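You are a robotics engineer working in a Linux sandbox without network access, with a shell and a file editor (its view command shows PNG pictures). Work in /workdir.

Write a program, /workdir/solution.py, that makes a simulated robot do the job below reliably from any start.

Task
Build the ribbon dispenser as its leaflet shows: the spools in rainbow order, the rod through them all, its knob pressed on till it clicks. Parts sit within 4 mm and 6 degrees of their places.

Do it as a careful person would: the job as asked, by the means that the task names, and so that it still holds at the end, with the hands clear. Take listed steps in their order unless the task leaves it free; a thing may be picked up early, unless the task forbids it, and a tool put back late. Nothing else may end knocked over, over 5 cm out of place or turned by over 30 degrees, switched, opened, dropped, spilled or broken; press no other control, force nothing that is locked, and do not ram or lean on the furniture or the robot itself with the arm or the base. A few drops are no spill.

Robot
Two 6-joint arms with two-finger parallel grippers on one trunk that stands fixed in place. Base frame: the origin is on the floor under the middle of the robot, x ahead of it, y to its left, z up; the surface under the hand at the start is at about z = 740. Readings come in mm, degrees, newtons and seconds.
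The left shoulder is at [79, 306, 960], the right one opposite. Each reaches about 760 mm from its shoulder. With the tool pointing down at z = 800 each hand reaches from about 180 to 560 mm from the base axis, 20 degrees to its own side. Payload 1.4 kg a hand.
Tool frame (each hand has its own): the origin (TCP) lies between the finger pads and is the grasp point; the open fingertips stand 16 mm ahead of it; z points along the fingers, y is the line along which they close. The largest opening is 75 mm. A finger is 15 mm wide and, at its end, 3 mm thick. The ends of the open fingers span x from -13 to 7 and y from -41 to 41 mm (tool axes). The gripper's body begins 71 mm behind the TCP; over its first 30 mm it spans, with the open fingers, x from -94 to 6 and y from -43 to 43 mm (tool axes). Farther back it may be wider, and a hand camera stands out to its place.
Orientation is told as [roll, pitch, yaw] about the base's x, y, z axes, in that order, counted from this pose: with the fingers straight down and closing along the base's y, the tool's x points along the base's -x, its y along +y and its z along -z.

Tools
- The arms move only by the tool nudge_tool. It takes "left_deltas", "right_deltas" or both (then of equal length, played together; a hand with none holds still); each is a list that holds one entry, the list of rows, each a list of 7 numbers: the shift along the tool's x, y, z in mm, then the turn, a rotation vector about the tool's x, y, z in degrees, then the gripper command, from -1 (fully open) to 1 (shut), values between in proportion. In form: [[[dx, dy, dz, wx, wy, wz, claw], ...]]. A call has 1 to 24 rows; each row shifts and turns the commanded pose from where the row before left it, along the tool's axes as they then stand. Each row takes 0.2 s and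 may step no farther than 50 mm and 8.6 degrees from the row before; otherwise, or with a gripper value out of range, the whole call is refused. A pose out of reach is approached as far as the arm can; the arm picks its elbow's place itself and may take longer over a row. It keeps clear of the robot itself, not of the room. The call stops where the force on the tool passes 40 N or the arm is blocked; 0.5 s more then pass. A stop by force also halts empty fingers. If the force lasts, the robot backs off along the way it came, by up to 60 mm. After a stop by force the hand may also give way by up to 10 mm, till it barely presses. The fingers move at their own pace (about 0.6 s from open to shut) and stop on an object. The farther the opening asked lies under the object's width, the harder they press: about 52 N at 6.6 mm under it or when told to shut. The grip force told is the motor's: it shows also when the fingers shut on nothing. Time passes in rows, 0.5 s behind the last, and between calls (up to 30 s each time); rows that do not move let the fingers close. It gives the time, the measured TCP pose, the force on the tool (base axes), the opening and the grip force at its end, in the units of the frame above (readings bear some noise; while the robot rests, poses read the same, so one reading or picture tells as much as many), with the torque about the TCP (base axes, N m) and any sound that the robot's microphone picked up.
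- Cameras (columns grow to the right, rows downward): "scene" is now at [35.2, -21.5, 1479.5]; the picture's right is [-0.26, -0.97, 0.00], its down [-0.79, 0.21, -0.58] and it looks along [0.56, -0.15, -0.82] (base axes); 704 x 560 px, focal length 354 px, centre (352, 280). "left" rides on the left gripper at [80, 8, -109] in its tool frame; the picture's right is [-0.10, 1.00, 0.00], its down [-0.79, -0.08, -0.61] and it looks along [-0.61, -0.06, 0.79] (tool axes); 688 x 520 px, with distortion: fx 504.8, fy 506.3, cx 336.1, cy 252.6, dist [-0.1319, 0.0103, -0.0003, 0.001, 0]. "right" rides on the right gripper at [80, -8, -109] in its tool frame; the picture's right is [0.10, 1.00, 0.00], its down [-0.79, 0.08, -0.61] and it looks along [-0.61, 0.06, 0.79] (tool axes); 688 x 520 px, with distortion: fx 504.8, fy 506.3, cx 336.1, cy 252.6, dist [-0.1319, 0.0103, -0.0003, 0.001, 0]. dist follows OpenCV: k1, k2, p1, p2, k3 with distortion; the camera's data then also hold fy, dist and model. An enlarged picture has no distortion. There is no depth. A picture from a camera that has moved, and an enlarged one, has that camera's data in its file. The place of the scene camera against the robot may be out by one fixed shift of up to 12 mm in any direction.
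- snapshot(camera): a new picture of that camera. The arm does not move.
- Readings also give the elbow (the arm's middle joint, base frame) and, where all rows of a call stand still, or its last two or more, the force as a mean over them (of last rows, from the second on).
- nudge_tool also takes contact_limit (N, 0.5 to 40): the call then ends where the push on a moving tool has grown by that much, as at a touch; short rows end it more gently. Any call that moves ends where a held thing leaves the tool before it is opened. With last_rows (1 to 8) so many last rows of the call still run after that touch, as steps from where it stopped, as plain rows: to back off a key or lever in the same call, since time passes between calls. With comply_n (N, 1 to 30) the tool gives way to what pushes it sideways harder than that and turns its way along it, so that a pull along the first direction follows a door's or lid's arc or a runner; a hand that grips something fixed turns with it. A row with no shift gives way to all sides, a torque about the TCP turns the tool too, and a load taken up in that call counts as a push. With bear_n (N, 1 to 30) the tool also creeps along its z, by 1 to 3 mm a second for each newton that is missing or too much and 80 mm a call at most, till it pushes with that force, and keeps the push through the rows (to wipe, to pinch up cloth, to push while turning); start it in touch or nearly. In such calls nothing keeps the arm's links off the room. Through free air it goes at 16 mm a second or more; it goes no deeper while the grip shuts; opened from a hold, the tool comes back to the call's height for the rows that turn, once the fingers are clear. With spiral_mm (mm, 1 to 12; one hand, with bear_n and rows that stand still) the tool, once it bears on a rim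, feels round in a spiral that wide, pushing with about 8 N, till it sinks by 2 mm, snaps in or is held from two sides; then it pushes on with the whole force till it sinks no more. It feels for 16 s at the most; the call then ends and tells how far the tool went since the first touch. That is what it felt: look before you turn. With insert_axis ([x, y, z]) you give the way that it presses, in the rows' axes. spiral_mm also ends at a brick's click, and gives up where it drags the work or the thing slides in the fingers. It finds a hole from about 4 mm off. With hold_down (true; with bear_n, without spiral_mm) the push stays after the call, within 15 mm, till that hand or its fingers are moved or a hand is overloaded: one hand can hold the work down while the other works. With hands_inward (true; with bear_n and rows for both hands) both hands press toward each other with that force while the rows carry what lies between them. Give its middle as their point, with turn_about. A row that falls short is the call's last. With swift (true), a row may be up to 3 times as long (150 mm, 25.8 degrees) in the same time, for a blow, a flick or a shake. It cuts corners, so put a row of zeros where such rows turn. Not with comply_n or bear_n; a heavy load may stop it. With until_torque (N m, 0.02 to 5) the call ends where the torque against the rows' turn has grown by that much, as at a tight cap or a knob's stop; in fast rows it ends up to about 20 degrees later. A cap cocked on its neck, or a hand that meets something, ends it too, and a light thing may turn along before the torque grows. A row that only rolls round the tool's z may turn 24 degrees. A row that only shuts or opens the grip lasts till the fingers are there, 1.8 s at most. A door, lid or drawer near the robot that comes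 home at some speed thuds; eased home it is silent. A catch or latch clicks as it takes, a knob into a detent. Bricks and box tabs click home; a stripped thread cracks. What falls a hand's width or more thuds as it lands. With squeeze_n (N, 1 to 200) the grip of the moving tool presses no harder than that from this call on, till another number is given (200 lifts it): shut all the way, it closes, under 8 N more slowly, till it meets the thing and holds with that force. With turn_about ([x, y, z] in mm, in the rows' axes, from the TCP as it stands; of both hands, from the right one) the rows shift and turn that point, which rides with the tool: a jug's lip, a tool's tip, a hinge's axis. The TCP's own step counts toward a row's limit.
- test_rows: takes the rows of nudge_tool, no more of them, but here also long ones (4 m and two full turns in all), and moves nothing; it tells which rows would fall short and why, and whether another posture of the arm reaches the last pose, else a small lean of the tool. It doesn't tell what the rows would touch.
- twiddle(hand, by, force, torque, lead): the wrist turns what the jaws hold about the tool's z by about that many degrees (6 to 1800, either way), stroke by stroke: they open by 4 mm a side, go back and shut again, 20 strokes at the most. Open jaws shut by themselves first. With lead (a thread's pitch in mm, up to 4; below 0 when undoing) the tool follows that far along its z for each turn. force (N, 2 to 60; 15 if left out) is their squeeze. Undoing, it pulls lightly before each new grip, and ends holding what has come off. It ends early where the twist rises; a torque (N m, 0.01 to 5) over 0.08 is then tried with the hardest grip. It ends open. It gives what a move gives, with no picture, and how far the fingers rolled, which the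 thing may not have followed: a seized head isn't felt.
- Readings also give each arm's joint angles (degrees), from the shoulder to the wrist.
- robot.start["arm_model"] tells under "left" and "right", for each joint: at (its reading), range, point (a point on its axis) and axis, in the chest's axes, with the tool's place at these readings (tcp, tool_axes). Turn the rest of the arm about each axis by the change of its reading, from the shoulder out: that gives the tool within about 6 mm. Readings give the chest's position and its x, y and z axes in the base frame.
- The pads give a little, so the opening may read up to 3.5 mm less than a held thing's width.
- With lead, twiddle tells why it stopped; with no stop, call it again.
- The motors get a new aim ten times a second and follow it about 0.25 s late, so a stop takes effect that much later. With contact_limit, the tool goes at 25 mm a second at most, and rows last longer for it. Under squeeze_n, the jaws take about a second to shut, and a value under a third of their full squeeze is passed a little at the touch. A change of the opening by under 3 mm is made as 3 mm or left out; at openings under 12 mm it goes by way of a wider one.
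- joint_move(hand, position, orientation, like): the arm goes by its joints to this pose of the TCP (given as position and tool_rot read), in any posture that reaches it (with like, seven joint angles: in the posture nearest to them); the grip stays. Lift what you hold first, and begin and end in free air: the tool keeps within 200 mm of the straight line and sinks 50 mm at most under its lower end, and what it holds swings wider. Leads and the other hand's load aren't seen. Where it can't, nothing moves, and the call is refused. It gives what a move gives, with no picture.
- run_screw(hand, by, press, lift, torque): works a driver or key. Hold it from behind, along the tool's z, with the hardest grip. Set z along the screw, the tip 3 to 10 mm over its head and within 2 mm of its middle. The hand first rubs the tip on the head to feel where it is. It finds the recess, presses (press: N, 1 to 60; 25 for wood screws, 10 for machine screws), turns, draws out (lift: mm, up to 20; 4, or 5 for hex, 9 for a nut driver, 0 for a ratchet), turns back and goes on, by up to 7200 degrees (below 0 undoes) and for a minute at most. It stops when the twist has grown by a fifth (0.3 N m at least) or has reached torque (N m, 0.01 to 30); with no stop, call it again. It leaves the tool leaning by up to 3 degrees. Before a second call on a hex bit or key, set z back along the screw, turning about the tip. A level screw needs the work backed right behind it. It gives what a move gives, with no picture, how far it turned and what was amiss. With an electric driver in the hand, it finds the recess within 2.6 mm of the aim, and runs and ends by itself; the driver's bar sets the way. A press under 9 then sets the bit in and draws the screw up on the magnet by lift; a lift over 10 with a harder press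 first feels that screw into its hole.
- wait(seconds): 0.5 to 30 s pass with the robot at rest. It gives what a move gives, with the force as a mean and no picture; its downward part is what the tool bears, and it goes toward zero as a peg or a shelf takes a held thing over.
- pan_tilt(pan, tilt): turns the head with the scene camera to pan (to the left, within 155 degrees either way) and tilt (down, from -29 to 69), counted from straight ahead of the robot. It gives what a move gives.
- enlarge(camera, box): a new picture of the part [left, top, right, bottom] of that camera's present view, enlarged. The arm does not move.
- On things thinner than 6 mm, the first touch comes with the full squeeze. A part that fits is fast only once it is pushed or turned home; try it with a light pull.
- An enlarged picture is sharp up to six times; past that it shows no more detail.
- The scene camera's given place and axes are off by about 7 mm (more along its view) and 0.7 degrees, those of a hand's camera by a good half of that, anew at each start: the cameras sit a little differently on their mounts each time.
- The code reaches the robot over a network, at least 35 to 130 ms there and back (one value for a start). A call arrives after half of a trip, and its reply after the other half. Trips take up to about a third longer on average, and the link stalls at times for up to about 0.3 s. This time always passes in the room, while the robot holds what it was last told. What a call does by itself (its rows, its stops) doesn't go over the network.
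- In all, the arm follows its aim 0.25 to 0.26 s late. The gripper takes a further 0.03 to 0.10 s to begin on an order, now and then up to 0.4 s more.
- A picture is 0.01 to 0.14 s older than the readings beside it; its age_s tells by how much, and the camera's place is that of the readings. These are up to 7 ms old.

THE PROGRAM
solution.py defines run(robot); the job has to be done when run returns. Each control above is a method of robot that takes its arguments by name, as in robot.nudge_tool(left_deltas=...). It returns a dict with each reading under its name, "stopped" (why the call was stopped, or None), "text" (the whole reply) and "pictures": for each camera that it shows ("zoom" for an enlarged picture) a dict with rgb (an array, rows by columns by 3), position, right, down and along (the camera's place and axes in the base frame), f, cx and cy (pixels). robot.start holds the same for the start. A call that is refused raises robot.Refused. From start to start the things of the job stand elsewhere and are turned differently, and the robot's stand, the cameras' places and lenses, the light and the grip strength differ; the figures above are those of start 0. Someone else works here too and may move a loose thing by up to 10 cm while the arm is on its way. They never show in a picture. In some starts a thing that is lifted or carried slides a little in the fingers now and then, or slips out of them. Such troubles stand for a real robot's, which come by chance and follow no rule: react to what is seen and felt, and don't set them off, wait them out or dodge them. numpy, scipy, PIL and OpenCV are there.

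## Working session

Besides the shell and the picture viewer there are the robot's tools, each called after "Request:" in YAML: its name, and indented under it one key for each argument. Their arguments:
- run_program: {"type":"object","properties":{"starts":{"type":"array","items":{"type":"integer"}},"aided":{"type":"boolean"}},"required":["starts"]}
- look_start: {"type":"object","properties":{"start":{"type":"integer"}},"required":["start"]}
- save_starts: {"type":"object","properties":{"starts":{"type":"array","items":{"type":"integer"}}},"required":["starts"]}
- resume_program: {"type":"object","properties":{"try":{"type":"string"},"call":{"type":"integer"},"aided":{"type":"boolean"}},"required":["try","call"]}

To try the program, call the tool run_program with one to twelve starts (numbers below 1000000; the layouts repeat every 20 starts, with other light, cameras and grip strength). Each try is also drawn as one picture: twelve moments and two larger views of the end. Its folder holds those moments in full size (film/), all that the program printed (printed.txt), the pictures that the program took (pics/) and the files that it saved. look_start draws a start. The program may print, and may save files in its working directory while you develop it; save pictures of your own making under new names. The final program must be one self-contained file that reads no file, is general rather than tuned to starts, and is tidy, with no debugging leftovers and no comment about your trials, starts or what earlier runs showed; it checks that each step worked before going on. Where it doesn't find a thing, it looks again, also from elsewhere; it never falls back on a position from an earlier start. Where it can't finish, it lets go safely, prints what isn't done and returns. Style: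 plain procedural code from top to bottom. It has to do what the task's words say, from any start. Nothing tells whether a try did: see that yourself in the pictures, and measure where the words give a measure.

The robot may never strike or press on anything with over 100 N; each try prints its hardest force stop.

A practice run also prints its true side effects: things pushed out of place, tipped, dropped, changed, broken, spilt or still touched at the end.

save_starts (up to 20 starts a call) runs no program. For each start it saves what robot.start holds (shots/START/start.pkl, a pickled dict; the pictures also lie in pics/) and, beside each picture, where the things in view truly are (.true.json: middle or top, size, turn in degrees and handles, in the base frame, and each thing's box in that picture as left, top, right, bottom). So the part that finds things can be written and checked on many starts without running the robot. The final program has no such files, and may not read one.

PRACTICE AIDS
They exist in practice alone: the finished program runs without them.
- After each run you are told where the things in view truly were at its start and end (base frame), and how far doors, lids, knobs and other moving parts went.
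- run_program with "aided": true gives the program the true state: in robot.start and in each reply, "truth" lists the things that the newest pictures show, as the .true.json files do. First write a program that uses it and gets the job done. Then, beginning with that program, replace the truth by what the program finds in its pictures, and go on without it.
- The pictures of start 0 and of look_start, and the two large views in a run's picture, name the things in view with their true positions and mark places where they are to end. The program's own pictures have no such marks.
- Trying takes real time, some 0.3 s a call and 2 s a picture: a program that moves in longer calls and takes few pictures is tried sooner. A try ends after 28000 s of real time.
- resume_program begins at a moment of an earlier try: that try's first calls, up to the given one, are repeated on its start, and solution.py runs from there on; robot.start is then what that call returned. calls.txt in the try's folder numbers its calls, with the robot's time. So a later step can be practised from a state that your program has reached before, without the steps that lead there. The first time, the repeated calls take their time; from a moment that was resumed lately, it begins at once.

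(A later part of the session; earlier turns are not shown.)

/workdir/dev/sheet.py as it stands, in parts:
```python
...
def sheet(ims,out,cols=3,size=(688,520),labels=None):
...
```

```bash
cd /workdir; cat dev/z_dev.py; cat dev/summ.py dev/lg.sh dev/ed.py dev/build.sh
```

```text
# ======================= DEV ONLY
import pickle,os,json,time,traceback
CFG=json.load(open('/workdir/dev/cfg.json'))
np.set_printoptions(precision=2,suppress=True,linewidth=220)
LOG=None;CALLS=[0];NPIC=[0];VIEWS=[];T0=time.time()
def log(*a):
    print(*a,file=LOG,flush=True)
def fmt(v,n=1): return '['+' '.join(f'{x:.{n}f}' for x in v)+']'
class Counted:
    def __init__(s,r): s.r=r;s.start=r.start;s.Refused=r.Refused
    def __getattr__(s,n):
        f=getattr(s.r,n)
        def g(**k):
            if CALLS[0]>=CFG.get('calls',1e9): raise SystemError('call limit')
            CALLS[0]+=1;r=f(**k)
            t=' '.join(l for l in r['text'].splitlines() if l.split(':')[0] not in r)
            if n=='nudge_tool' and (t or r['stopped']): log(f'   #{CALLS[0]} REMARK',r['stopped'],t[:600])
            if 'left_position' in r: print(CALLS[0],n[:5],r['clock'],','.join(x[0]+str(len(k[x][0])) for x in k if 'deltas' in x),*[fmt(r[h+'_position'])+fmt(r[h+'_tool_rot'])+'F'+fmt(r[h+'_ft_force'])+f"w{r[h+'_width']} g{r[h+'_gripper_force']} |" for h in HANDS],file=TRACE,flush=True)
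            for key in r:
                if 'sound' in key or 'heard' in key: log(f'   #{CALLS[0]} SOUND',r[key])
            return r
        return g
def draw(view,things,others,col,im):
    try: p,t,l=visible_edges(view,things,others)
    except ValueError: return
    if len(p):
        for (u,v) in edge_pixels(view,p[~l],t[~l])[0]: cv2.circle(im,(int(u*16),int(v*16)),8,col,-1,cv2.LINE_AA,4)
_hv=hand_view
def hand_view(job,hand,spot=None):
    before=tool_now(job,hand);v=_hv(job,hand,spot);v['hand']=hand;v['call']=CALLS[0]
    v['jump']=offset(before,tool_now(job,hand));VIEWS.append(v);del VIEWS[:-4]
    if v['match']<0.6 or norm(v['jump'][:3])>4 or CFG.get('views'): log(f"     #{CALLS[0]} view {hand} m{v['match']:.2f} jump {fmt(v['jump'])}")
    if v['match']<0.5: save(job,v,None)
    return v
def save(job,v,part):
    im=np.clip(v['rgb'],0,255).astype(np.uint8);hands=hand_things(job,'left')+hand_things(job,'right')
    draw(v,[t for t in standing(job) if t is not part],hands,(0,255,255),im)
    if part is not None: draw(v,[part],[t for t in standing(job)+hands if t is not part],(0,255,0),im)
    cv2.imwrite(f"v{v['call']:04d}.jpg",im[:,:,::-1],[1,85])
_me=measure
def measure(job,views,part,prior,doubt):
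    hand=views[0]['hand'];held=job[hand]['held'] is part;r=_me(job,views,part,prior,doubt);tool=tool_now(job,hand)
    for v in views: save(job,v,part)
    log(f"   #{CALLS[0]} look {'held' if held else 'free'} {int(r)} q{part['quality']:.2f} m{fmt([v['match'] for v in views],2)} at {fmt(offset(np.eye(4),part['pose'] if part['pose'][0,0]>0 else part['pose']@turn(Z,180)))}",
        ('slid '+fmt(untwist(inv(tool)@part['pose']@inv(prior)@tool))) if held else 'tool '+fmt(apply(inv(part['pose']),tool[:3,3])),f"w{width_of(job,hand):.1f} F{fmt(job['reading'][hand+'_ft_force'],0)}")
    return r
_ss=see_seated
def see_seated(job,hand,part,goal):
    r=_ss(job,hand,part,goal)
    if not r: log('   NOTE not seated')
    return r
_pt=press_together
def press_together(job,inward):
    r=_pt(job,inward)
    if not r: log('   NOTE no click')
    return r
_ri=run_in
def run_in(job,hand,aim,away):
    r=_ri(job,hand,aim,away)
    if CFG.get('lag'): log('      lag',fmt(job[hand]['lag']),fmt(np.degrees(joint_turns(job[hand],job[hand]['aim'])[0]-joint_turns(job[hand],job[hand]['told'])[0]),2))
    return r
_fm=find_missing
def find_missing(job,view):
    _fm(job,view);view['call']=CALLS[0];save(job,view,None);pickle.dump((view,job['parts']),open(f'fm{CALLS[0]}.pkl','wb'));log('missing',missing_parts(job))
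_cb=check_board
def check_board(job):
    a=job['board']['pose'];_cb(job)
    if a is not job['board']['pose']: log('   BOARD',fmt(untwist(job['board']['pose']),2))
_lr=look_round
def look_round(job,*a):
    log(f'  #{CALLS[0]} LOOKROUND',a);print('lookround',CALLS[0],a);return _lr(job,*a)
_dr=drive
def drive(job,paths,**o):
    r=_dr(job,paths,**o)
    for h in paths:
        a=job[h];J=both_parts(job['kit'])@error_slopes(job,h,told_now(job,h))[:,:6]
        W=np.r_[np.array(job['reading'][h+'_ft_force'])*180/np.pi/1000,job['reading'][h+'_wrist_torque']]
        print(*np.degrees(joint_turns(a,a['aim'])[0]-joint_turns(a,a['told'])[0]).round(2),*(J.T@W).round(3),*(J[2]*180/np.pi/1000).round(3),file=STIFF,flush=True)
    if not r:
        log(f'   #{CALLS[0]} SHORT',*[h+fmt(tool_numbers(job[h]['told']),0)+'->'+fmt(tool_numbers(p[-1]),0) for h,p in paths.items()])
        for h,p in paths.items():
            k=int(np.argmin([norm(offset(x,job[h]['aim'])) for x in p]));q=[job[h]['aim']]+p[k:k+4]
            try: log('      WHY',job['robot'].test_rows(**{h+'_deltas':[[[*untwist(inv(x)@y).tolist(),job[h]['claw']] for x,y in zip(q,q[1:])]]})['text'][:170])
            except job['robot'].Refused: pass
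    return r
_take=take
def take(job,part,plan):
    log(f"  #{CALLS[0]} take {plan['hand']} {part['colour']} {part['kind']} cost {plan['cost']:.1f}",fmt(tool_numbers(plan['take']),0),'->',fmt(tool_numbers(plan['leave']),0))
    return _take(job,part,plan)
def checkpoint(job,k):
    pickle.dump((CALLS[0],k,job['robot'].start,{n:v for n,v in job.items() if n!='robot'}),open(f'ck{k:02d}.pkl','wb'))
    log(f'== step {k} at call {CALLS[0]} clock {job["reading"]["clock"]} real {time.time()-T0:.0f}')
def run(robot):
    global LOG,TRACE,STIFF
    STIFF=open('stiff.txt','w');TRACE=open('trace.txt','w');LOG=open('log.txt','w');robot=Counted(robot);first=0
    try:
        if robot.start.get('clock',1)>0.5 or 'arm_model' not in robot.start:
            CALLS[0],first,robot.start,job=pickle.load(open(CFG['resume'],'rb'));job['robot']=robot;[job[h].setdefault('failed',[]) for h in HANDS]
            for p in job['parts']+[job['board']]: p['shape']=SHAPES[p['kind']]
        else:
            job=begin(robot);log('missing',missing_parts(job),'kit',fmt(untwist(job['kit'])))
        for k,step in enumerate(STEPS):
            if first<=k<CFG.get('last',99):
                checkpoint(job,k)
                if not fill(job,*step): print('FAILED',k);break
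        else: checkpoint(job,min(CFG.get('last',99),k+1));[stand_by(job,h) for h in HANDS];print('DONE')
    except SystemError as e: print('SYS',e)
    except Exception:
        log(traceback.format_exc());print(traceback.format_exc()[-600:])
"summ.py RUN: calls per step, oddities"
import sys,glob,re
import numpy as np
for d in sorted(glob.glob(f'/workdir/runs/{sys.argv[1]}_*')):
    L=open(d+'/log.txt').read().splitlines();st=[(int(m[1]),int(m[2])) for l in L for m in [re.match(r'== step (\d+) at call (\d+)',l)] if m]
    last=len(open(d+'/calls.txt').read().splitlines())
    print(d.split('/')[-1],*[b[1]-a[1] for a,b in zip(st,st[1:]+[(0,last)])])
    k=-1
    for l in L:
        m=re.match(r'== step (\d+)',l)
        if m: k=int(m[1])
        m=re.search(r'slid \[(.*?)\]',l)
        odd=m and np.abs(np.array(m[1].split(),float)).max()>float(sys.argv[2] if len(sys.argv)>2 else 3.5)
        if odd or re.search(r'SHORT|WHY|LOOKROUND|look \w+ 0|Trace|REMARK|SOUND(?! snap)|NOTE',l) or ('BOARD' in l and np.abs(np.array(re.search(r'\[(.*?)\]',l)[1].split(),float)).max()>4): print('    s',k,l.strip()[:170])
#!/bin/bash
# lg.sh run step [n]: compact log of a step
sed -n "/== step $2 /,/== step $(($2+1)) /p" /workdir/runs/$1/log.txt | grep -v " view " | sed -E 's/look (h|f)[a-z]+ 1 q([0-9.]+) m\[[^]]*\] at/\1\2/; s/slid \[[^]]*\]//; s/ +/ /g' | cut -c1-130 | tail -${3:-40}
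import re
def sub(f,a,b):
    s=open('/workdir/src/'+f).read();assert s.count(a)==1,(f,a,s.count(a));open('/workdir/src/'+f,'w').write(s.replace(a,b))
def redef(f,name,new):
    s=open('/workdir/src/'+f).read();i=s.index('def '+name+'(');j=re.search(r'\n\n\n|\n*\Z',s[i:]).start()+i
    open('/workdir/src/'+f,'w').write(s[:i]+new.strip('\n')+s[j:] if new.strip() else s[:i]+s[j:].lstrip('\n'))
#!/bin/bash
# build.sh [extra dev file]: concatenates src into solution.py
cd /workdir; cat src/[a-y]_*.py $@ > solution.py; python3 -m py_compile solution.py && wc -l solution.py
```

```bash
cd /workdir; dev/build.sh dev/z_dev.py; cat dev/cfg.json
```

```text
1793 solution.py
{"last":99}
```

Request:
run_program:
  starts: [45,48,58,61,51,84,90,33,39,27]

```text
start 45: the program ran to its end; ended at 523 s after 412 calls; force stops 0; side effects: rd green is still touched; picture: runs/022_start45/film.png
truly, at the start (base frame, mm): wooden end plate middle [395.0, 340.0, 788.0], turned -90.0 degrees; wooden end plate middle [395.0, 295.0, 788.0], turned -90.0 degrees; white divider middle [440.0, 240.0, 783.0], turned -90.0 degrees; white divider middle [440.0, 195.0, 783.0], turned -90.0 degrees; white divider middle [440.0, 150.0, 783.0], turned -90.0 degrees; white divider middle [345.0, 240.0, 783.0], turned -90.0 degrees; white divider middle [345.0, 195.0, 783.0], turned -90.0 degrees; red satin spool middle [340.0, -290.0, 774.0], turned 180.0 degrees; orange satin spool middle [440.0, -220.0, 774.0], turned 180.0 degrees; yellow satin spool middle [340.0, -360.0, 774.0], turned 180.0 degrees; green satin spool middle [440.0, -360.0, 774.0], turned 180.0 degrees; blue satin spool middle [340.0, -220.0, 774.0], turned 180.0 degrees; purple satin spool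 middle [440.0, -290.0, 774.0], turned 180.0 degrees; wooden spool rod middle [235.0, -29.0, 762.0], turned -16.0 degrees; teal notched rail middle [260.0, -285.0, 756.0], turned -90.0 degrees; teal notched rail middle [210.0, -285.0, 756.0], turned -90.0 degrees
truly, at the end (base frame, mm): wooden end plate middle [370.0, 71.0, 796.0], turned -90.0 degrees; wooden end plate middle [370.0, -111.0, 796.0], turned -90.0 degrees; white divider middle [371.0, 40.0, 791.0], turned -90.0 degrees; white divider middle [371.0, 10.0, 791.0], turned -90.0 degrees; white divider middle [371.0, -21.0, 791.0], turned -90.0 degrees; white divider middle [370.0, -50.0, 791.0], turned -90.0 degrees; white divider middle [370.0, -80.0, 791.0], turned -90.0 degrees; red satin spool middle [370.0, 56.0, 794.0], turned 178.0 degrees; orange satin spool middle [371.0, 26.0, 794.0], turned 0.0 degrees; yellow satin spool middle [370.0, -7.0, 794.0], turned -178.0 degrees; green satin spool middle [371.0, -35.0, 865.0], turned 81.0 degrees; blue satin spool middle [340.0, -220.0, 774.0], turned 180.0 degrees; purple satin spool middle [440.0, -290.0, 774.0], turned 180.0 degrees; wooden spool rod middle [235.0, -29.0, 762.0], turned -16.0 degrees; teal notched rail middle [260.0, -285.0, 756.0], turned -90.0 degrees; teal notched rail middle [210.0, -285.0, 756.0], turned -90.0 degrees
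SYS set down

start 48: the program ran to its end; ended at 939 s after 638 calls; force stops 0; side effects: none; picture: runs/022_start48/film.png
truly, at the start (base frame, mm): wooden end plate middle [395.0, 290.0, 788.0], turned -90.0 degrees; wooden end plate middle [395.0, 245.0, 788.0], turned -90.0 degrees; white divider middle [440.0, 190.0, 783.0], turned -90.0 degrees; white divider middle [440.0, 145.0, 783.0], turned -90.0 degrees; white divider middle [440.0, 100.0, 783.0], turned -90.0 degrees; white divider middle [345.0, 190.0, 783.0], turned -90.0 degrees; white divider middle [345.0, 145.0, 783.0], turned -90.0 degrees; red satin spool middle [340.0, -340.0, 774.0], turned 180.0 degrees; orange satin spool middle [440.0, -270.0, 774.0], turned 180.0 degrees; yellow satin spool middle [340.0, -410.0, 774.0], turned 180.0 degrees; green satin spool middle [440.0, -410.0, 774.0], turned 180.0 degrees; blue satin spool middle [340.0, -270.0, 774.0], turned 180.0 degrees; purple satin spool middle [440.0, -340.0, 774.0], turned 180.0 degrees; wooden spool rod middle [235.0, -79.0, 762.0], turned -16.0 degrees; teal notched rail middle [260.0, -335.0, 756.0], turned -90.0 degrees; teal notched rail middle [210.0, -335.0, 756.0], turned -90.0 degrees
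truly, at the end (base frame, mm): wooden end plate middle [370.0, 21.0, 796.0], turned -90.0 degrees; wooden end plate middle [371.0, -161.0, 796.0], turned -90.0 degrees; white divider middle [371.0, -10.0, 791.0], turned -90.0 degrees; white divider middle [370.0, -40.0, 791.0], turned -90.0 degrees; white divider middle [371.0, -70.0, 791.0], turned -90.0 degrees; white divider middle [370.0, -100.0, 791.0], turned -90.0 degrees; white divider middle [370.0, -130.0, 791.0], turned -90.0 degrees; red satin spool middle [373.0, 4.0, 794.0], turned 0.0 degrees; orange satin spool middle [370.0, -26.0, 795.0], turned -180.0 degrees; yellow satin spool middle [372.0, -56.0, 794.0], turned 0.0 degrees; green satin spool middle [372.0, -84.0, 794.0], turned 0.0 degrees; blue satin spool middle [371.0, -115.0, 794.0], turned 0.0 degrees; purple satin spool middle [370.0, -146.0, 794.0], turned -1.0 degrees; wooden spool rod middle [370.0, -74.0, 793.0], turned 0.0 degrees; teal notched rail middle [333.0, -70.0, 828.0], turned -90.0 degrees; teal notched rail middle [407.0, -70.0, 828.0], turned 90.0 degrees
DONE

start 58: the program ran to its end; ended at 722 s after 503 calls; force stops 0; side effects: rd rod is still touched; picture: runs/022_start58/film.png
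truly, at the start (base frame, mm): wooden end plate middle [395.0, 290.0, 788.0], turned -90.0 degrees; wooden end plate middle [395.0, 245.0, 788.0], turned -90.0 degrees; white divider middle [440.0, 145.0, 783.0], turned -90.0 degrees; white divider middle [440.0, 100.0, 783.0], turned -90.0 degrees; white divider middle [345.0, 190.0, 783.0], turned -90.0 degrees; white divider middle [345.0, 145.0, 783.0], turned -90.0 degrees; red satin spool middle [340.0, -340.0, 774.0], turned 180.0 degrees; orange satin spool middle [440.0, -270.0, 774.0], turned 180.0 degrees; yellow satin spool middle [340.0, -410.0, 774.0], turned 180.0 degrees; green satin spool middle [440.0, -410.0, 774.0], turned 180.0 degrees; blue satin spool middle [340.0, -270.0, 774.0], turned 180.0 degrees; purple satin spool middle [440.0, -340.0, 774.0], turned 180.0 degrees; wooden spool rod middle [235.0, -79.0, 762.0], turned -16.0 degrees; teal notched rail middle [183.0, -395.0, 756.0], turned 88.0 degrees; teal notched rail middle [210.0, -335.0, 756.0], turned -90.0 degrees; teal end knob middle [260.0, 130.0, 758.0], turned -89.0 degrees
truly, at the end (base frame, mm): wooden end plate middle [370.0, -183.0, 812.0], turned -92.0 degrees; wooden end plate middle [370.0, -375.0, 797.0], turned -91.0 degrees; white divider middle [371.0, -224.0, 807.0], turned -91.0 degrees; white divider middle [371.0, -252.0, 798.0], turned -90.0 degrees; white divider middle [371.0, -283.0, 795.0], turned -90.0 degrees; white divider middle [371.0, -314.0, 793.0], turned -89.0 degrees; white divider middle [371.0, -345.0, 791.0], turned -89.0 degrees; red satin spool middle [370.0, -207.0, 802.0], turned 167.0 degrees; orange satin spool middle [370.0, -236.0, 800.0], turned 166.0 degrees; yellow satin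 spool middle [370.0, -268.0, 798.0], turned 167.0 degrees; green satin spool middle [370.0, -297.0, 796.0], turned 167.0 degrees; blue satin spool middle [370.0, -329.0, 794.0], turned 167.0 degrees; purple satin spool middle [370.0, -360.0, 792.0], turned 167.0 degrees; wooden spool rod middle [370.0, -290.0, 802.0], turned -148.0 degrees; teal notched rail middle [183.0, -395.0, 756.0], turned 88.0 degrees; teal notched rail middle [210.0, -335.0, 756.0], turned -90.0 degrees
SYS set down

start 61: the program ran to its end; ended at 454 s after 354 calls; force stops 0; side effects: rd red is still touched; picture: runs/022_start61/film.png
truly, at the start (base frame, mm): wooden end plate middle [395.0, 340.0, 788.0], turned -90.0 degrees; wooden end plate middle [395.0, 295.0, 788.0], turned -90.0 degrees; white divider middle [440.0, 240.0, 783.0], turned -90.0 degrees; white divider middle [440.0, 195.0, 783.0], turned -90.0 degrees; white divider middle [440.0, 150.0, 783.0], turned -90.0 degrees; white divider middle [345.0, 240.0, 783.0], turned -90.0 degrees; white divider middle [345.0, 195.0, 783.0], turned -90.0 degrees; red satin spool middle [340.0, -290.0, 774.0], turned -180.0 degrees; orange satin spool middle [440.0, -220.0, 774.0], turned -180.0 degrees; yellow satin spool middle [340.0, -360.0, 774.0], turned -180.0 degrees; green satin spool middle [440.0, -360.0, 774.0], turned -180.0 degrees; blue satin spool middle [340.0, -220.0, 774.0], turned -180.0 degrees; purple satin spool middle [440.0, -290.0, 774.0], turned -180.0 degrees; wooden spool rod middle [235.0, -29.0, 762.0], turned -16.0 degrees; teal notched rail middle [283.0, -246.0, 756.0], turned -88.0 degrees; teal notched rail middle [210.0, -285.0, 756.0], turned -90.0 degrees
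truly, at the end (base frame, mm): wooden end plate middle [370.0, 71.0, 796.0], turned -90.0 degrees; wooden end plate middle [370.0, -111.0, 796.0], turned -90.0 degrees; white divider middle [370.0, 40.0, 791.0], turned -90.0 degrees; white divider middle [370.0, 10.0, 791.0], turned -90.0 degrees; white divider middle [370.0, -20.0, 791.0], turned -90.0 degrees; white divider middle [370.0, -50.0, 791.0], turned -90.0 degrees; white divider middle [370.0, -80.0, 791.0], turned -90.0 degrees; red satin spool middle [367.0, 47.0, 872.0], turned 117.0 degrees; orange satin spool middle [440.0, -220.0, 774.0], turned 180.0 degrees; yellow satin spool middle [340.0, -360.0, 774.0], turned 180.0 degrees; green satin spool middle [440.0, -360.0, 774.0], turned 180.0 degrees; blue satin spool middle [340.0, -220.0, 774.0], turned 180.0 degrees; purple satin spool middle [440.0, -290.0, 774.0], turned 180.0 degrees; wooden spool rod middle [235.0, -29.0, 762.0], turned -17.0 degrees; teal notched rail middle [283.0, -246.0, 756.0], turned -88.0 degrees; teal notched rail middle [210.0, -285.0, 756.0], turned -90.0 degrees
SYS set down

start 51: the program ran to its end; ended at 449 s after 356 calls; force stops 0; side effects: rd red is still touched; picture: runs/022_start51/film.png
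truly, at the start (base frame, mm): wooden end plate middle [545.0, 340.0, 788.0], turned -90.0 degrees; wooden end plate middle [545.0, 295.0, 788.0], turned -90.0 degrees; white divider middle [590.0, 240.0, 783.0], turned -90.0 degrees; white divider middle [590.0, 195.0, 783.0], turned -90.0 degrees; white divider middle [590.0, 150.0, 783.0], turned -90.0 degrees; white divider middle [495.0, 240.0, 783.0], turned -90.0 degrees; white divider middle [495.0, 195.0, 783.0], turned -90.0 degrees; red satin spool middle [490.0, -290.0, 774.0], turned -180.0 degrees; orange satin spool middle [590.0, -220.0, 774.0], turned -180.0 degrees; yellow satin spool middle [490.0, -360.0, 774.0], turned -180.0 degrees; green satin spool middle [590.0, -360.0, 774.0], turned -180.0 degrees; blue satin spool middle [490.0, -220.0, 774.0], turned -180.0 degrees; purple satin spool middle [590.0, -290.0, 774.0], turned -180.0 degrees; wooden spool rod middle [385.0, -29.0, 762.0], turned -16.0 degrees; teal notched rail middle [410.0, -285.0, 756.0], turned -90.0 degrees; teal notched rail middle [328.0, -271.0, 756.0], turned -89.0 degrees
truly, at the end (base frame, mm): wooden end plate middle [521.0, 71.0, 796.0], turned -90.0 degrees; wooden end plate middle [520.0, -111.0, 796.0], turned -90.0 degrees; white divider middle [520.0, 40.0, 791.0], turned -90.0 degrees; white divider middle [520.0, 10.0, 791.0], turned -90.0 degrees; white divider middle [520.0, -20.0, 791.0], turned -90.0 degrees; white divider middle [520.0, -50.0, 791.0], turned -90.0 degrees; white divider middle [520.0, -80.0, 791.0], turned -90.0 degrees; red satin spool middle [520.0, 58.0, 879.0], turned 13.0 degrees; orange satin spool middle [590.0, -220.0, 774.0], turned 180.0 degrees; yellow satin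 spool middle [490.0, -360.0, 774.0], turned 180.0 degrees; green satin spool middle [590.0, -360.0, 774.0], turned 180.0 degrees; blue satin spool middle [490.0, -220.0, 774.0], turned 180.0 degrees; purple satin spool middle [590.0, -290.0, 774.0], turned 180.0 degrees; wooden spool rod middle [385.0, -29.0, 762.0], turned -17.0 degrees; teal notched rail middle [410.0, -285.0, 756.0], turned -90.0 degrees; teal notched rail middle [328.0, -271.0, 756.0], turned -89.0 degrees
SYS set down

start 84: the program ran to its end; ended at 587 s after 330 calls; force stops 0; side effects: rd wall4 is still touched; picture: runs/022_start84/film.png
truly, at the start (base frame, mm): wooden end plate middle [545.0, 290.0, 788.0], turned -90.0 degrees; wooden end plate middle [545.0, 245.0, 788.0], turned -90.0 degrees; white divider middle [590.0, 190.0, 783.0], turned -90.0 degrees; white divider middle [590.0, 145.0, 783.0], turned -90.0 degrees; white divider middle [590.0, 100.0, 783.0], turned -90.0 degrees; white divider middle [495.0, 190.0, 783.0], turned -90.0 degrees; white divider middle [495.0, 145.0, 783.0], turned -90.0 degrees; red satin spool middle [490.0, -340.0, 774.0], turned 180.0 degrees; orange satin spool middle [590.0, -270.0, 774.0], turned 180.0 degrees; yellow satin spool middle [490.0, -410.0, 774.0], turned 180.0 degrees; green satin spool middle [590.0, -410.0, 774.0], turned 180.0 degrees; blue satin spool middle [490.0, -270.0, 774.0], turned 180.0 degrees; wooden spool rod middle [385.0, -79.0, 762.0], turned -16.0 degrees; teal notched rail middle [410.0, -335.0, 756.0], turned -90.0 degrees; teal notched rail middle [360.0, -335.0, 756.0], turned -90.0 degrees; teal end knob middle [410.0, 130.0, 758.0], turned -89.0 degrees
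truly, at the end (base frame, mm): wooden end plate middle [520.0, 21.0, 796.0], turned -93.0 degrees; wooden end plate middle [513.0, -161.0, 796.0], turned -92.0 degrees; white divider middle [590.0, 190.0, 783.0], turned -90.0 degrees; white divider middle [590.0, 145.0, 783.0], turned -90.0 degrees; white divider middle [590.0, 100.0, 783.0], turned -90.0 degrees; white divider middle [495.0, 190.0, 783.0], turned -90.0 degrees; white divider middle [519.0, -129.0, 802.0], turned -92.0 degrees; red satin spool middle [490.0, -340.0, 774.0], turned 180.0 degrees; orange satin spool middle [590.0, -270.0, 774.0], turned 180.0 degrees; yellow satin spool middle [490.0, -410.0, 774.0], turned 180.0 degrees; green satin spool middle [590.0, -410.0, 774.0], turned 180.0 degrees; blue satin spool middle [490.0, -270.0, 774.0], turned 180.0 degrees; purple satin spool middle [590.0, -340.0, 774.0], turned 180.0 degrees; wooden spool rod middle [385.0, -79.0, 762.0], turned -16.0 degrees; teal notched rail middle [410.0, -335.0, 756.0], turned -90.0 degrees; teal notched rail middle [360.0, -335.0, 756.0], turned -90.0 degrees
lookround 25 ('plate', 'wood')
SYS set down

start 90: the program ran to its end; ended at 695 s after 461 calls; force stops 0; side effects: rd red is still touched; picture: runs/022_start90/film.png
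truly, at the start (base frame, mm): wooden end plate middle [495.0, 240.0, 788.0], turned -90.0 degrees; wooden end plate middle [495.0, 195.0, 788.0], turned -90.0 degrees; white divider middle [540.0, 140.0, 783.0], turned -90.0 degrees; white divider middle [540.0, 95.0, 783.0], turned -90.0 degrees; white divider middle [540.0, 50.0, 783.0], turned -90.0 degrees; white divider middle [445.0, 140.0, 783.0], turned -90.0 degrees; white divider middle [445.0, 95.0, 783.0], turned -90.0 degrees; red satin spool middle [440.0, -390.0, 774.0], turned 180.0 degrees; orange satin spool middle [540.0, -320.0, 774.0], turned 180.0 degrees; yellow satin spool middle [440.0, -460.0, 774.0], turned 180.0 degrees; green satin spool middle [540.0, -460.0, 774.0], turned 180.0 degrees; blue satin spool middle [440.0, -320.0, 774.0], turned 180.0 degrees; purple satin spool middle [540.0, -390.0, 774.0], turned 180.0 degrees; wooden spool rod middle [335.0, -129.0, 762.0], turned -16.0 degrees; teal notched rail middle [360.0, -385.0, 756.0], turned -90.0 degrees; teal notched rail middle [310.0, -385.0, 756.0], turned -90.0 degrees
truly, at the end (base frame, mm): wooden end plate middle [471.0, -29.0, 796.0], turned -90.0 degrees; wooden end plate middle [470.0, -211.0, 796.0], turned -90.0 degrees; white divider middle [471.0, -60.0, 791.0], turned -90.0 degrees; white divider middle [470.0, -90.0, 791.0], turned -90.0 degrees; white divider middle [471.0, -120.0, 791.0], turned -90.0 degrees; white divider middle [470.0, -150.0, 791.0], turned -90.0 degrees; white divider middle [470.0, -180.0, 791.0], turned -90.0 degrees; red satin spool middle [469.0, -41.0, 872.0], turned 99.0 degrees; orange satin spool middle [540.0, -320.0, 774.0], turned 180.0 degrees; yellow satin spool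 middle [440.0, -460.0, 774.0], turned 180.0 degrees; green satin spool middle [540.0, -460.0, 774.0], turned 180.0 degrees; blue satin spool middle [440.0, -320.0, 774.0], turned 180.0 degrees; purple satin spool middle [540.0, -390.0, 774.0], turned 180.0 degrees; wooden spool rod middle [335.0, -129.0, 762.0], turned -17.0 degrees; teal notched rail middle [360.0, -385.0, 756.0], turned -90.0 degrees; teal notched rail middle [310.0, -385.0, 756.0], turned -90.0 degrees
lookround 114 ('divider', 'white')
lookround 248 ('divider', 'white')
lookround 335 ('spool', 'red')
lookround 357 ('spool', 'red')
SYS set down

start 33: the program ran to its end; ended at 710 s after 382 calls; force stops 0; side effects: rd wall2 is still touched; picture: runs/022_start33/film.png
truly, at the start (base frame, mm): wooden end plate middle [445.0, 390.0, 788.0], turned -90.0 degrees; wooden end plate middle [445.0, 345.0, 788.0], turned -90.0 degrees; white divider middle [490.0, 290.0, 783.0], turned -90.0 degrees; white divider middle [490.0, 245.0, 783.0], turned -90.0 degrees; white divider middle [490.0, 200.0, 783.0], turned -90.0 degrees; white divider middle [395.0, 290.0, 783.0], turned -90.0 degrees; white divider middle [395.0, 245.0, 783.0], turned -90.0 degrees; red satin spool middle [390.0, -240.0, 774.0], turned 180.0 degrees; orange satin spool middle [490.0, -170.0, 774.0], turned 180.0 degrees; yellow satin spool middle [390.0, -310.0, 774.0], turned 180.0 degrees; green satin spool middle [490.0, -310.0, 774.0], turned 180.0 degrees; blue satin spool middle [390.0, -170.0, 774.0], turned 180.0 degrees; purple satin spool middle [490.0, -240.0, 774.0], turned 180.0 degrees; wooden spool rod middle [285.0, 21.0, 762.0], turned -16.0 degrees; teal notched rail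 middle [310.0, -235.0, 756.0], turned -90.0 degrees; teal notched rail middle [260.0, -235.0, 756.0], turned -90.0 degrees
truly, at the end (base frame, mm): wooden end plate middle [419.0, 120.0, 796.0], turned -90.0 degrees; wooden end plate middle [419.0, -62.0, 796.0], turned -90.0 degrees; white divider middle [490.0, 245.0, 783.0], turned -90.0 degrees; white divider middle [419.0, 29.0, 791.0], turned -90.0 degrees; white divider middle [419.0, -1.0, 791.0], turned -90.0 degrees; white divider middle [419.0, -31.0, 791.0], turned -90.0 degrees; red satin spool middle [390.0, -240.0, 774.0], turned 180.0 degrees; orange satin spool middle [490.0, -170.0, 774.0], turned 180.0 degrees; yellow satin spool middle [390.0, -310.0, 774.0], turned 180.0 degrees; green satin spool middle [490.0, -310.0, 774.0], turned 180.0 degrees; blue satin spool middle [390.0, -170.0, 774.0], turned 180.0 degrees; purple satin spool middle [490.0, -240.0, 774.0], turned 180.0 degrees; wooden spool rod middle [285.0, 21.0, 762.0], turned -17.0 degrees; teal notched rail middle [310.0, -235.0, 756.0], turned -90.0 degrees; teal notched rail middle [260.0, -235.0, 756.0], turned -90.0 degrees; teal end knob middle [310.0, 230.0, 758.0], turned -89.0 degrees
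SYS set down

start 39: the program ran to its end; ended at 494 s after 299 calls; force stops 0; side effects: rd wall2 is still touched; picture: runs/022_start39/film.png
truly, at the start (base frame, mm): wooden end plate middle [445.0, 240.0, 788.0], turned -90.0 degrees; wooden end plate middle [445.0, 195.0, 788.0], turned -90.0 degrees; white divider middle [490.0, 140.0, 783.0], turned -90.0 degrees; white divider middle [490.0, 95.0, 783.0], turned -90.0 degrees; white divider middle [490.0, 50.0, 783.0], turned -90.0 degrees; white divider middle [395.0, 140.0, 783.0], turned -90.0 degrees; white divider middle [395.0, 95.0, 783.0], turned -90.0 degrees; red satin spool middle [390.0, -390.0, 774.0], turned 180.0 degrees; orange satin spool middle [490.0, -320.0, 774.0], turned 180.0 degrees; yellow satin spool middle [390.0, -460.0, 774.0], turned 180.0 degrees; green satin spool middle [490.0, -460.0, 774.0], turned 180.0 degrees; blue satin spool middle [390.0, -320.0, 774.0], turned 180.0 degrees; purple satin spool middle [490.0, -390.0, 774.0], turned 180.0 degrees; wooden spool rod middle [285.0, -129.0, 762.0], turned -16.0 degrees; teal notched rail middle [310.0, -385.0, 756.0], turned -90.0 degrees; teal notched rail middle [260.0, -385.0, 756.0], turned -90.0 degrees
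truly, at the end (base frame, mm): wooden end plate middle [415.0, -29.0, 796.0], turned -93.0 degrees; wooden end plate middle [406.0, -211.0, 796.0], turned -92.0 degrees; white divider middle [490.0, 140.0, 783.0], turned -90.0 degrees; white divider middle [490.0, 95.0, 783.0], turned -90.0 degrees; white divider middle [382.0, -291.0, 914.0], turned -92.0 degrees; white divider middle [409.0, -150.0, 791.0], turned -93.0 degrees; white divider middle [407.0, -180.0, 791.0], turned -92.0 degrees; red satin spool middle [390.0, -390.0, 774.0], turned 180.0 degrees; orange satin spool middle [490.0, -320.0, 774.0], turned 180.0 degrees; yellow satin spool middle [390.0, -460.0, 774.0], turned 180.0 degrees; green satin spool middle [490.0, -460.0, 774.0], turned 180.0 degrees; blue satin spool middle [390.0, -320.0, 774.0], turned 180.0 degrees; purple satin spool middle [490.0, -390.0, 774.0], turned 180.0 degrees; wooden spool rod middle [285.0, -129.0, 762.0], turned -17.0 degrees; teal notched rail middle [310.0, -385.0, 756.0], turned -90.0 degrees; teal notched rail middle [260.0, -385.0, 756.0], turned -90.0 degrees
SYS set down

start 27: the program ran to its end; ended at 2187 s after 1130 calls; force stops 0; side effects: rd rail0 is still touched; picture: runs/022_start27/film.png
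truly, at the start (base frame, mm): wooden end plate middle [395.0, 340.0, 788.0], turned -90.0 degrees; wooden end plate middle [395.0, 295.0, 788.0], turned -90.0 degrees; white divider middle [440.0, 240.0, 783.0], turned -90.0 degrees; white divider middle [440.0, 195.0, 783.0], turned -90.0 degrees; white divider middle [440.0, 150.0, 783.0], turned -90.0 degrees; white divider middle [345.0, 240.0, 783.0], turned -90.0 degrees; white divider middle [345.0, 195.0, 783.0], turned -90.0 degrees; red satin spool middle [340.0, -290.0, 774.0], turned 180.0 degrees; orange satin spool middle [440.0, -220.0, 774.0], turned 180.0 degrees; yellow satin spool middle [340.0, -360.0, 774.0], turned 180.0 degrees; green satin spool middle [440.0, -360.0, 774.0], turned 180.0 degrees; blue satin spool middle [340.0, -220.0, 774.0], turned 180.0 degrees; purple satin spool middle [440.0, -290.0, 774.0], turned 180.0 degrees; wooden spool rod middle [235.0, -29.0, 762.0], turned -16.0 degrees; teal notched rail middle [260.0, -285.0, 756.0], turned -90.0 degrees; teal notched rail middle [210.0, -285.0, 756.0], turned -90.0 degrees
truly, at the end (base frame, mm): wooden end plate middle [373.0, 71.0, 796.0], turned -90.0 degrees; wooden end plate middle [374.0, -111.0, 796.0], turned -90.0 degrees; white divider middle [373.0, 40.0, 791.0], turned -90.0 degrees; white divider middle [373.0, 10.0, 791.0], turned -90.0 degrees; white divider middle [373.0, -20.0, 791.0], turned -90.0 degrees; white divider middle [373.0, -50.0, 791.0], turned -90.0 degrees; white divider middle [374.0, -79.0, 791.0], turned -90.0 degrees; red satin spool middle [373.0, 55.0, 794.0], turned -180.0 degrees; orange satin spool middle [373.0, 27.0, 794.0], turned -180.0 degrees; yellow satin spool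 middle [373.0, -4.0, 795.0], turned 0.0 degrees; green satin spool middle [374.0, -34.0, 795.0], turned -180.0 degrees; blue satin spool middle [374.0, -65.0, 795.0], turned 179.0 degrees; purple satin spool middle [372.0, -92.0, 794.0], turned 180.0 degrees; wooden spool rod middle [373.0, -24.0, 793.0], turned 179.0 degrees; teal notched rail middle [336.0, -18.0, 838.0], turned -90.0 degrees; teal notched rail middle [410.0, -21.0, 828.0], turned -90.0 degrees
lookround 438 ('rod', 'wood')
SYS set down
```

```bash
cd /workdir; python3 dev/summ.py 022 6 | cut -c1-200 | head -150
```

```text
022_start27 27 27 29 34 30 30 27 36 33 37 39 33 33 48 37 265 344
    s 13 #438 LOOKROUND ('rod', 'wood')
    s 15 #694 SHORT right[409 -10 865 88 -5 -1]->[418 -22 850 87 -3 -0]
    s 15 WHY every row is in reach
    s 15 #765 SHORT right[402 -16 848 87 -4 -0]->[419 -23 853 87 -5 -3]
    s 15 WHY every row is in reach
    s 16 #1020 SHORT right[335 -8 856 88 -1 -1]->[339 -28 848 87 -7 -1]
    s 16 WHY every row is in reach
022_start33 27 27 63 40 204
022_start39 56 28 34 38 124
    s 4 #246 SHORT right[411 -116 830 -4 4 -38]->[410 -118 810 -3 3 -31]
    s 4 WHY every row is in reach
    s 4 #274 SHORT right[410 -115 833 -6 4 -39]->[418 -118 811 -5 3 -34]
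    s 4 WHY every row is in reach
    s 4 BOARD [-10.22 0.52 0.00 0.00 0.00 -2.95]
    s 4 #296 SHORT right[384 -118 909 -8 1 -29]->[407 -117 917 -11 4 -37]
    s 4 WHY every row is in reach
    s 4 #298 SHORT right[402 -293 942 -4 1 -1]->[404 -296 936 -7 2 -8]
    s 4 WHY every row is in reach
022_start45 30 32 28 33 25 28 27 40 33 33 84
022_start48 63 28 30 32 30 28 32 36 40 37 37 33 35 34 33 33 56 1
022_start51 38 30 30 30 35 30 32 112
    s 7 #271 SHORT right[521 54 871 91 -4 -43]->[518 46 849 90 -1 -40]
    s 7 WHY every row is in reach
    s 7 #276 SHORT right[518 42 864 90 -2 -38]->[518 46 875 90 -1 -40]
    s 7 WHY every row is in reach
022_start58 31 30 34 29 27 32 32 38 33 41 35 37 38 45
    s 13 #496 look held 0 q0.00 m[0.44] at [-1.1 -1.9 47.8 -1.1 -0.2 -0.4] slid [0.0 0.0 0.0 0.0 0.0 0.0] w22.8 F[-1 -0 -1]
    s 13 #503 look held 0 q0.36 m[0.58] at [0.9 -218.9 47.7 -0.8 -0.2 0.0] slid [0.0 0.0 0.0 0.0 -0.0 0.0] w22.5 F[2 -1 1]
022_start61 27 30 27 30 33 27 30 129
022_start84 88 32 191
    s 0 #20 SHORT left[551 241 889 4 -6 -31]->[547 245 884 4 -5 -28]
    s 0 WHY every row is in reach
    s 0 #22 SHORT left[373 305 945 6 -3 1]->[379 303 963 6 -3 3]
    s 0 WHY every row is in reach
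    s 0 #25 LOOKROUND ('plate', 'wood')
    s 0 #32 SHORT left[526 243 898 5 -6 -26]->[530 243 892 5 -5 -23]
    s 0 WHY every row is in reach
    s 1 #109 SHORT left[536 285 873 4 -6 -26]->[539 287 888 5 -4 -23]
    s 1 WHY every row is in reach
    s 2 #170 SHORT left[360 174 1045 -56 -5 -36]->[382 167 1071 -55 -6 -35]
    s 2 WHY every row is in reach
022_start90 58 30 45 36 31 28 42 171
    s 2 #112 look free 0 q0.42 m[0.62] at [-19.6 100.2 -0.5 -0.1 0.1 -6.7] tool [-17.3 2.6 82.2] w18.0 F[-1 1 2]
    s 2 #114 LOOKROUND ('divider', 'white')
    s 6 #248 LOOKROUND ('divider', 'white')
    s 7 NOTE not seated
    s 7 #335 LOOKROUND ('spool', 'red')
    s 7 #357 LOOKROUND ('spool', 'red')
```

```bash
cd /workdir; dev/lg.sh 022_start61 7 100 | head -30; echo; dev/lg.sh 022_start45 10 100 | head -24; echo;  dev/lg.sh 022_start90 7 100 | head -30
```

```text
== step 7 at call 225 clock 304.7 real 466
 #225 take right red spool cost 3.4 [-30 -278 36 90 0 -35] -> [0 67 56 90 0 -35]
 #228 f0.82 [-30.0 -269.8 27.8 -0.2 0.0 0.1] tool [4.5 -10.8 56.6] w68.9 F[-0 -0 0]
 #230 f0.87 [-29.9 -269.9 27.7 -0.6 0.0 0.1] tool [-2.2 -6.5 29.5] w68.9 F[-0 1 0]
 #232 f0.88 [-30.0 -269.8 27.6 -0.6 0.0 0.1] tool [0.3 -9.6 29.6] w68.9 F[-0 0 0]
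 #234 f0.87 [-30.0 -269.6 27.5 -0.6 0.0 0.2] tool [1.3 -9.4 30.1] w68.9 F[0 -0 1]
 #236 f0.88 [-30.0 -270.0 27.7 -0.4 0.0 0.2] tool [-0.7 -7.9 2.0] w68.9 F[-1 1 0]
 #238 f0.90 [-29.9 -269.9 27.8 -0.4 0.0 0.2] tool [0.2 -8.5 3.4] w68.9 F[2 -2 -2]
 #240 f0.89 [-30.0 -269.9 27.6 -0.4 0.0 0.2] tool [0.6 -9.1 4.9] w68.9 F[0 -0 -1]
 #246 h0.68 [1.5 68.6 133.4 -0.4 0.1 -0.3] w55.3 F[-4 -4 -1]
 #249 h0.80 [-2.8 77.2 123.4 0.0 0.1 0.3] w55.3 F[-1 -1 0]
 #252 h0.79 [-0.5 73.7 121.8 0.1 0.1 0.2] w55.3 F[-1 0 0]
 #255 h0.82 [1.0 75.1 122.1 0.2 0.1 -0.1] w55.3 F[-1 1 1]
 #258 h0.74 [2.0 80.0 105.6 2.0 -0.5 0.2] w55.3 F[1 1 4]
 #262 h0.84 [-1.3 73.7 119.7 -0.0 0.1 0.2] w55.3 F[-5 -4 1]
 #265 h0.83 [1.0 74.2 122.5 -0.2 0.2 -0.1] w55.3 F[-1 0 2]
 #268 h0.83 [1.5 79.2 105.4 1.7 -0.3 0.3] w55.3 F[-2 -1 4]
 #272 h0.82 [-1.6 74.2 120.7 0.2 0.4 0.2] w55.3 F[-3 -2 1]
 #275 h0.82 [2.1 73.3 122.8 0.1 -0.1 -0.2] w55.3 F[1 0 1]
 #278 h0.80 [-0.3 73.1 121.7 -0.0 0.3 0.1] w55.3 F[-4 -2 0]
 #281 h0.80 [0.0 74.8 119.3 0.2 -0.0 -0.1] w55.3 F[-6 -4 -1]
 #284 h0.81 [-1.0 73.9 121.6 -0.0 0.0 0.1] w55.3 F[0 1 0]
 #287 h0.81 [2.2 78.6 105.8 1.5 -0.3 0.4] w55.3 F[-1 0 3]
 #291 h0.80 [0.4 74.1 121.6 -0.0 0.2 0.0] w55.3 F[1 1 0]
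 #294 h0.81 [1.3 74.7 124.0 0.3 0.0 -0.3] w55.3 F[-0 1 1]
 #297 h0.82 [1.9 78.4 105.8 1.8 -0.3 0.5] w55.3 F[-0 0 4]
 #302 h0.78 [0.6 72.2 126.1 -0.1 0.8 0.5] w55.3 F[1 1 -0]
 #305 h0.77 [0.1 74.2 126.3 0.1 -0.5 -0.2] w55.3 F[-4 -3 -0]
 #308 h0.83 [1.5 80.0 105.7 1.7 -0.2 0.1] w55.3 F[-5 -5 3]
 #312 h0.80 [0.5 74.4 121.0 -0.0 0.2 0.0] w55.3 F[3 2 1]

== step 10 at call 328 clock 433.2 real 685
 #328 take right green spool cost 1.4 [70 -340 36 90 0 0] -> [0 -15 56 90 0 0]
 #330 f0.87 [70.1 -339.9 27.7 -0.1 -0.1 -0.0] tool [2.7 0.7 63.4] w69.2 F[-0 1 1]
 #332 f0.86 [70.1 -340.0 27.6 -0.1 -0.1 0.0] tool [1.0 -0.6 32.1] w69.2 F[-1 -0 1]
 #334 f0.85 [70.1 -339.9 27.7 -0.1 -0.1 0.1] tool [0.3 0.0 8.6] w69.2 F[0 1 1]
 #340 h0.85 [-0.3 -16.6 133.3 0.5 0.2 -0.2] w55.1 F[-2 -2 -0]
 #343 h0.85 [-1.1 -12.0 118.3 -0.1 -0.3 0.0] w55.1 F[-0 -1 0]
 #346 h0.86 [0.5 -15.4 114.5 -0.1 -0.1 -0.0] w55.1 F[2 1 0]
 #349 h0.86 [0.4 -16.7 109.4 -0.4 -0.2 -0.1] w55.1 F[0 -0 7]
 #353 h0.85 [-1.0 -14.1 113.3 -0.0 -0.1 0.4] w55.1 F[-0 1 0]
 #356 h0.86 [0.1 -13.5 109.7 0.3 -0.3 0.1] w55.1 F[0 1 6]
 #360 h0.86 [-0.9 -14.1 115.4 -0.1 -0.0 0.1] w55.1 F[-3 -3 -0]
 #363 h0.86 [0.9 -14.4 109.7 0.5 -0.3 -0.2] w55.1 F[4 5 6]
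 #367 h0.85 [1.4 -15.6 115.7 0.3 0.1 -0.4] w55.1 F[1 -0 0]
 #370 h0.85 [2.1 -15.5 109.4 0.4 -0.3 -0.1] w55.1 F[2 1 6]
 #375 h0.84 [-1.2 -16.2 129.3 -0.5 0.5 0.2] w55.1 F[-0 -0 -0]
 #378 h0.84 [0.7 -11.5 121.4 0.6 -0.7 0.2] w55.1 F[-5 -4 0]
 #381 h0.85 [0.3 -14.8 115.0 0.2 -0.0 -0.0] w55.1 F[3 4 1]
 #384 h0.86 [0.3 -15.8 109.4 0.1 -0.2 -0.1] w55.1 F[3 4 7]
 #388 h0.86 [1.6 -14.8 115.0 -0.2 -0.1 -0.1] w55.1 F[-1 0 1]
 #391 h0.85 [-1.3 -15.7 112.8 -0.1 0.0 0.4] w55.1 F[1 1 -0]
 #394 h0.86 [0.7 -14.2 109.6 0.3 -0.5 0.0] w55.1 F[-1 -0 5]
 #398 h0.85 [0.7 -13.4 117.2 0.1 -0.3 -0.3] w55.1 F[-2 -2 0]
 #401 h0.80 [0.6 -14.5 113.8 0.1 -0.0 0.4] w55.1 F[2 3 2]

== step 7 at call 290 clock 433.3 real 608
 #290 take right red spool cost 2.5 [-30 -262 36 -90 0 -35] -> [0 67 56 90 0 -35]
 #294 f0.85 [-29.8 -269.9 27.9 0.0 0.0 -0.1] tool [-1.6 -9.2 60.5] w68.6 F[0 0 1]
 #296 f0.90 [-30.0 -269.7 27.9 0.4 0.0 0.0] tool [-1.4 -8.9 32.7] w68.6 F[1 0 1]
 #298 f0.91 [-29.9 -269.5 28.0 0.5 0.0 0.1] tool [0.0 -8.0 30.9] w68.6 F[4 0 -0]
 #300 f0.90 [-30.0 -269.7 27.9 0.4 0.0 0.0] tool [-0.9 -8.9 34.1] w68.6 F[0 1 0]
 #302 f0.91 [-29.8 -270.2 28.0 0.3 0.0 0.1] tool [-0.2 -7.9 7.2] w68.6 F[-0 1 0]
 #309 h0.87 [-1.1 70.9 133.6 -0.1 0.5 -0.6] w55.2 F[-2 -1 -0]
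 #312 h0.87 [-1.5 76.8 126.9 -0.0 -0.2 0.6] w55.2 F[0 -0 0]
 #315 h0.87 [0.9 73.4 124.2 -0.0 0.1 -0.2] w55.2 F[1 -0 1]
 #318 h0.87 [-1.0 75.1 125.4 0.1 -0.4 0.4] w55.2 F[-0 0 0]
 #321 h0.85 [-0.7 74.6 98.4 -0.0 -0.0 -0.0] w55.2 F[0 -0 0]
 #324 h0.79 [0.4 74.6 57.2 0.0 -0.0 -0.0] w55.2 F[1 0 1]
 #327 h0.72 [0.8 74.7 50.0 0.2 -0.2 -0.1] w55.2 F[1 0 1]
 #333 f0.71 [1.2 74.8 48.4 -3.7 -0.0 4.9] tool [-1.8 -12.0 45.2] w63.1 F[-1 -0 -1]
 #333 f0.72 [1.2 75.0 48.5 -2.7 -0.2 5.0] tool [-1.7 -11.3 45.4] w63.1 F[-1 -0 -1]
 NOTE not seated
 #335 LOOKROUND ('spool', 'red')
missing []
 #341 take right red spool cost 8.7 [-1 68 57 90 0 -39] -> [-1 68 56 92 -5 -40]
 #345 f0.77 [1.2 74.5 48.4 -3.4 0.2 7.1] tool [-5.2 -11.6 59.1] w69.1 F[-5 -1 -1]
 #347 f0.77 [-0.3 75.9 48.5 -4.2 -0.0 6.6] tool [2.6 -7.9 33.3] w69.1 F[6 2 -0]
 #349 f0.83 [0.2 76.0 48.3 -4.4 0.1 6.3] tool [-1.4 -9.5 34.4] w69.1 F[0 -1 1]
 #351 f0.66 [0.3 80.1 49.5 -5.6 0.1 7.0] tool [-0.7 -11.8 6.1] w69.1 F[0 0 1]
 #353 f0.79 [0.1 80.7 49.8 -5.9 0.0 6.6] tool [-0.3 -11.9 4.9] w69.1 F[-6 -2 0]
 #355 f0.81 [0.1 79.9 49.9 -5.9 0.1 5.9] tool [-0.1 -10.6 5.0] w69.1 F[1 -1 1]
 #357 LOOKROUND ('spool', 'red')
missing []
 #363 take right red spool cost 21.0 [-3 75 60 104 -21 -32] -> [-3 69 57 97 -22 -38]
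 #367 f0.75 [0.6 71.2 50.3 -10.3 -0.1 2.1] tool [-7.1 -8.8 60.8] w69.1 F[1 1 2]
```

```bash
cd /workdir; cat dev/sheet.py; ls runs/022_start45 | grep -E "v03(4|5)" | tr '\n' ' '; grep -E "^(34[0-9]) " runs/022_start45/trace.txt | cut -c1-250
```

```text
import cv2,numpy as np
def sheet(ims,out,cols=3,size=(688,520),labels=None):
    t=[]
    for i,im in enumerate(ims):
        im=cv2.resize(np.ascontiguousarray(im),size,interpolation=cv2.INTER_AREA)
        if labels: cv2.putText(im,str(labels[i]),(4,16),0,0.55,(255,255,0),1)
        t.append(im)
    while len(t)%cols: t.append(np.zeros_like(t[0]))
    cv2.imwrite(out,np.vstack([np.hstack(t[i:i+cols]) for i in range(0,len(t),cols)])[:,:,::-1])
v0340.jpg v0342.jpg v0343.jpg v0345.jpg v0346.jpg v0348.jpg v0349.jpg v0352.jpg v0353.jpg v0355.jpg v0356.jpg v0359.jpg 341 nudge 458.9 r6 [139.0 173.6 1049.2][-1.0 -30.0 -38.6]F[0.1 0.0 -0.1]w75.1 g0.1 | [365.7 -24.4 873.2][0.2 -4.1 90.8]F[-0.4 -0.6 0.2]w55.1 g52.0 |
344 nudge 461.6 r6 [139.0 173.6 1049.2][-1.0 -30.0 -38.6]F[0.5 -0.2 0.0]w75.1 g0.1 | [367.5 -27.9 869.6][0.5 -4.1 90.7]F[2.0 0.7 0.1]w55.1 g51.4 |
347 nudge 464.1 r5 [139.0 173.6 1049.2][-1.0 -30.0 -38.6]F[-0.3 -0.9 0.1]w75.1 g0.0 | [366.2 -27.5 863.8][0.4 -3.8 90.8]F[0.4 -0.5 7.2]w55.1 g51.9 |
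```

```bash
cd /workdir; python3 -c "
import sys;sys.path.insert(0,'dev')
from sheet import *
ims=[cv2.imread(f'runs/022_start45/v{k:04d}.jpg')[:,:,::-1] for k in (348,349)]
sheet(ims,'pics/a.png',2,(748,560))"
```

```text
(no output)
```

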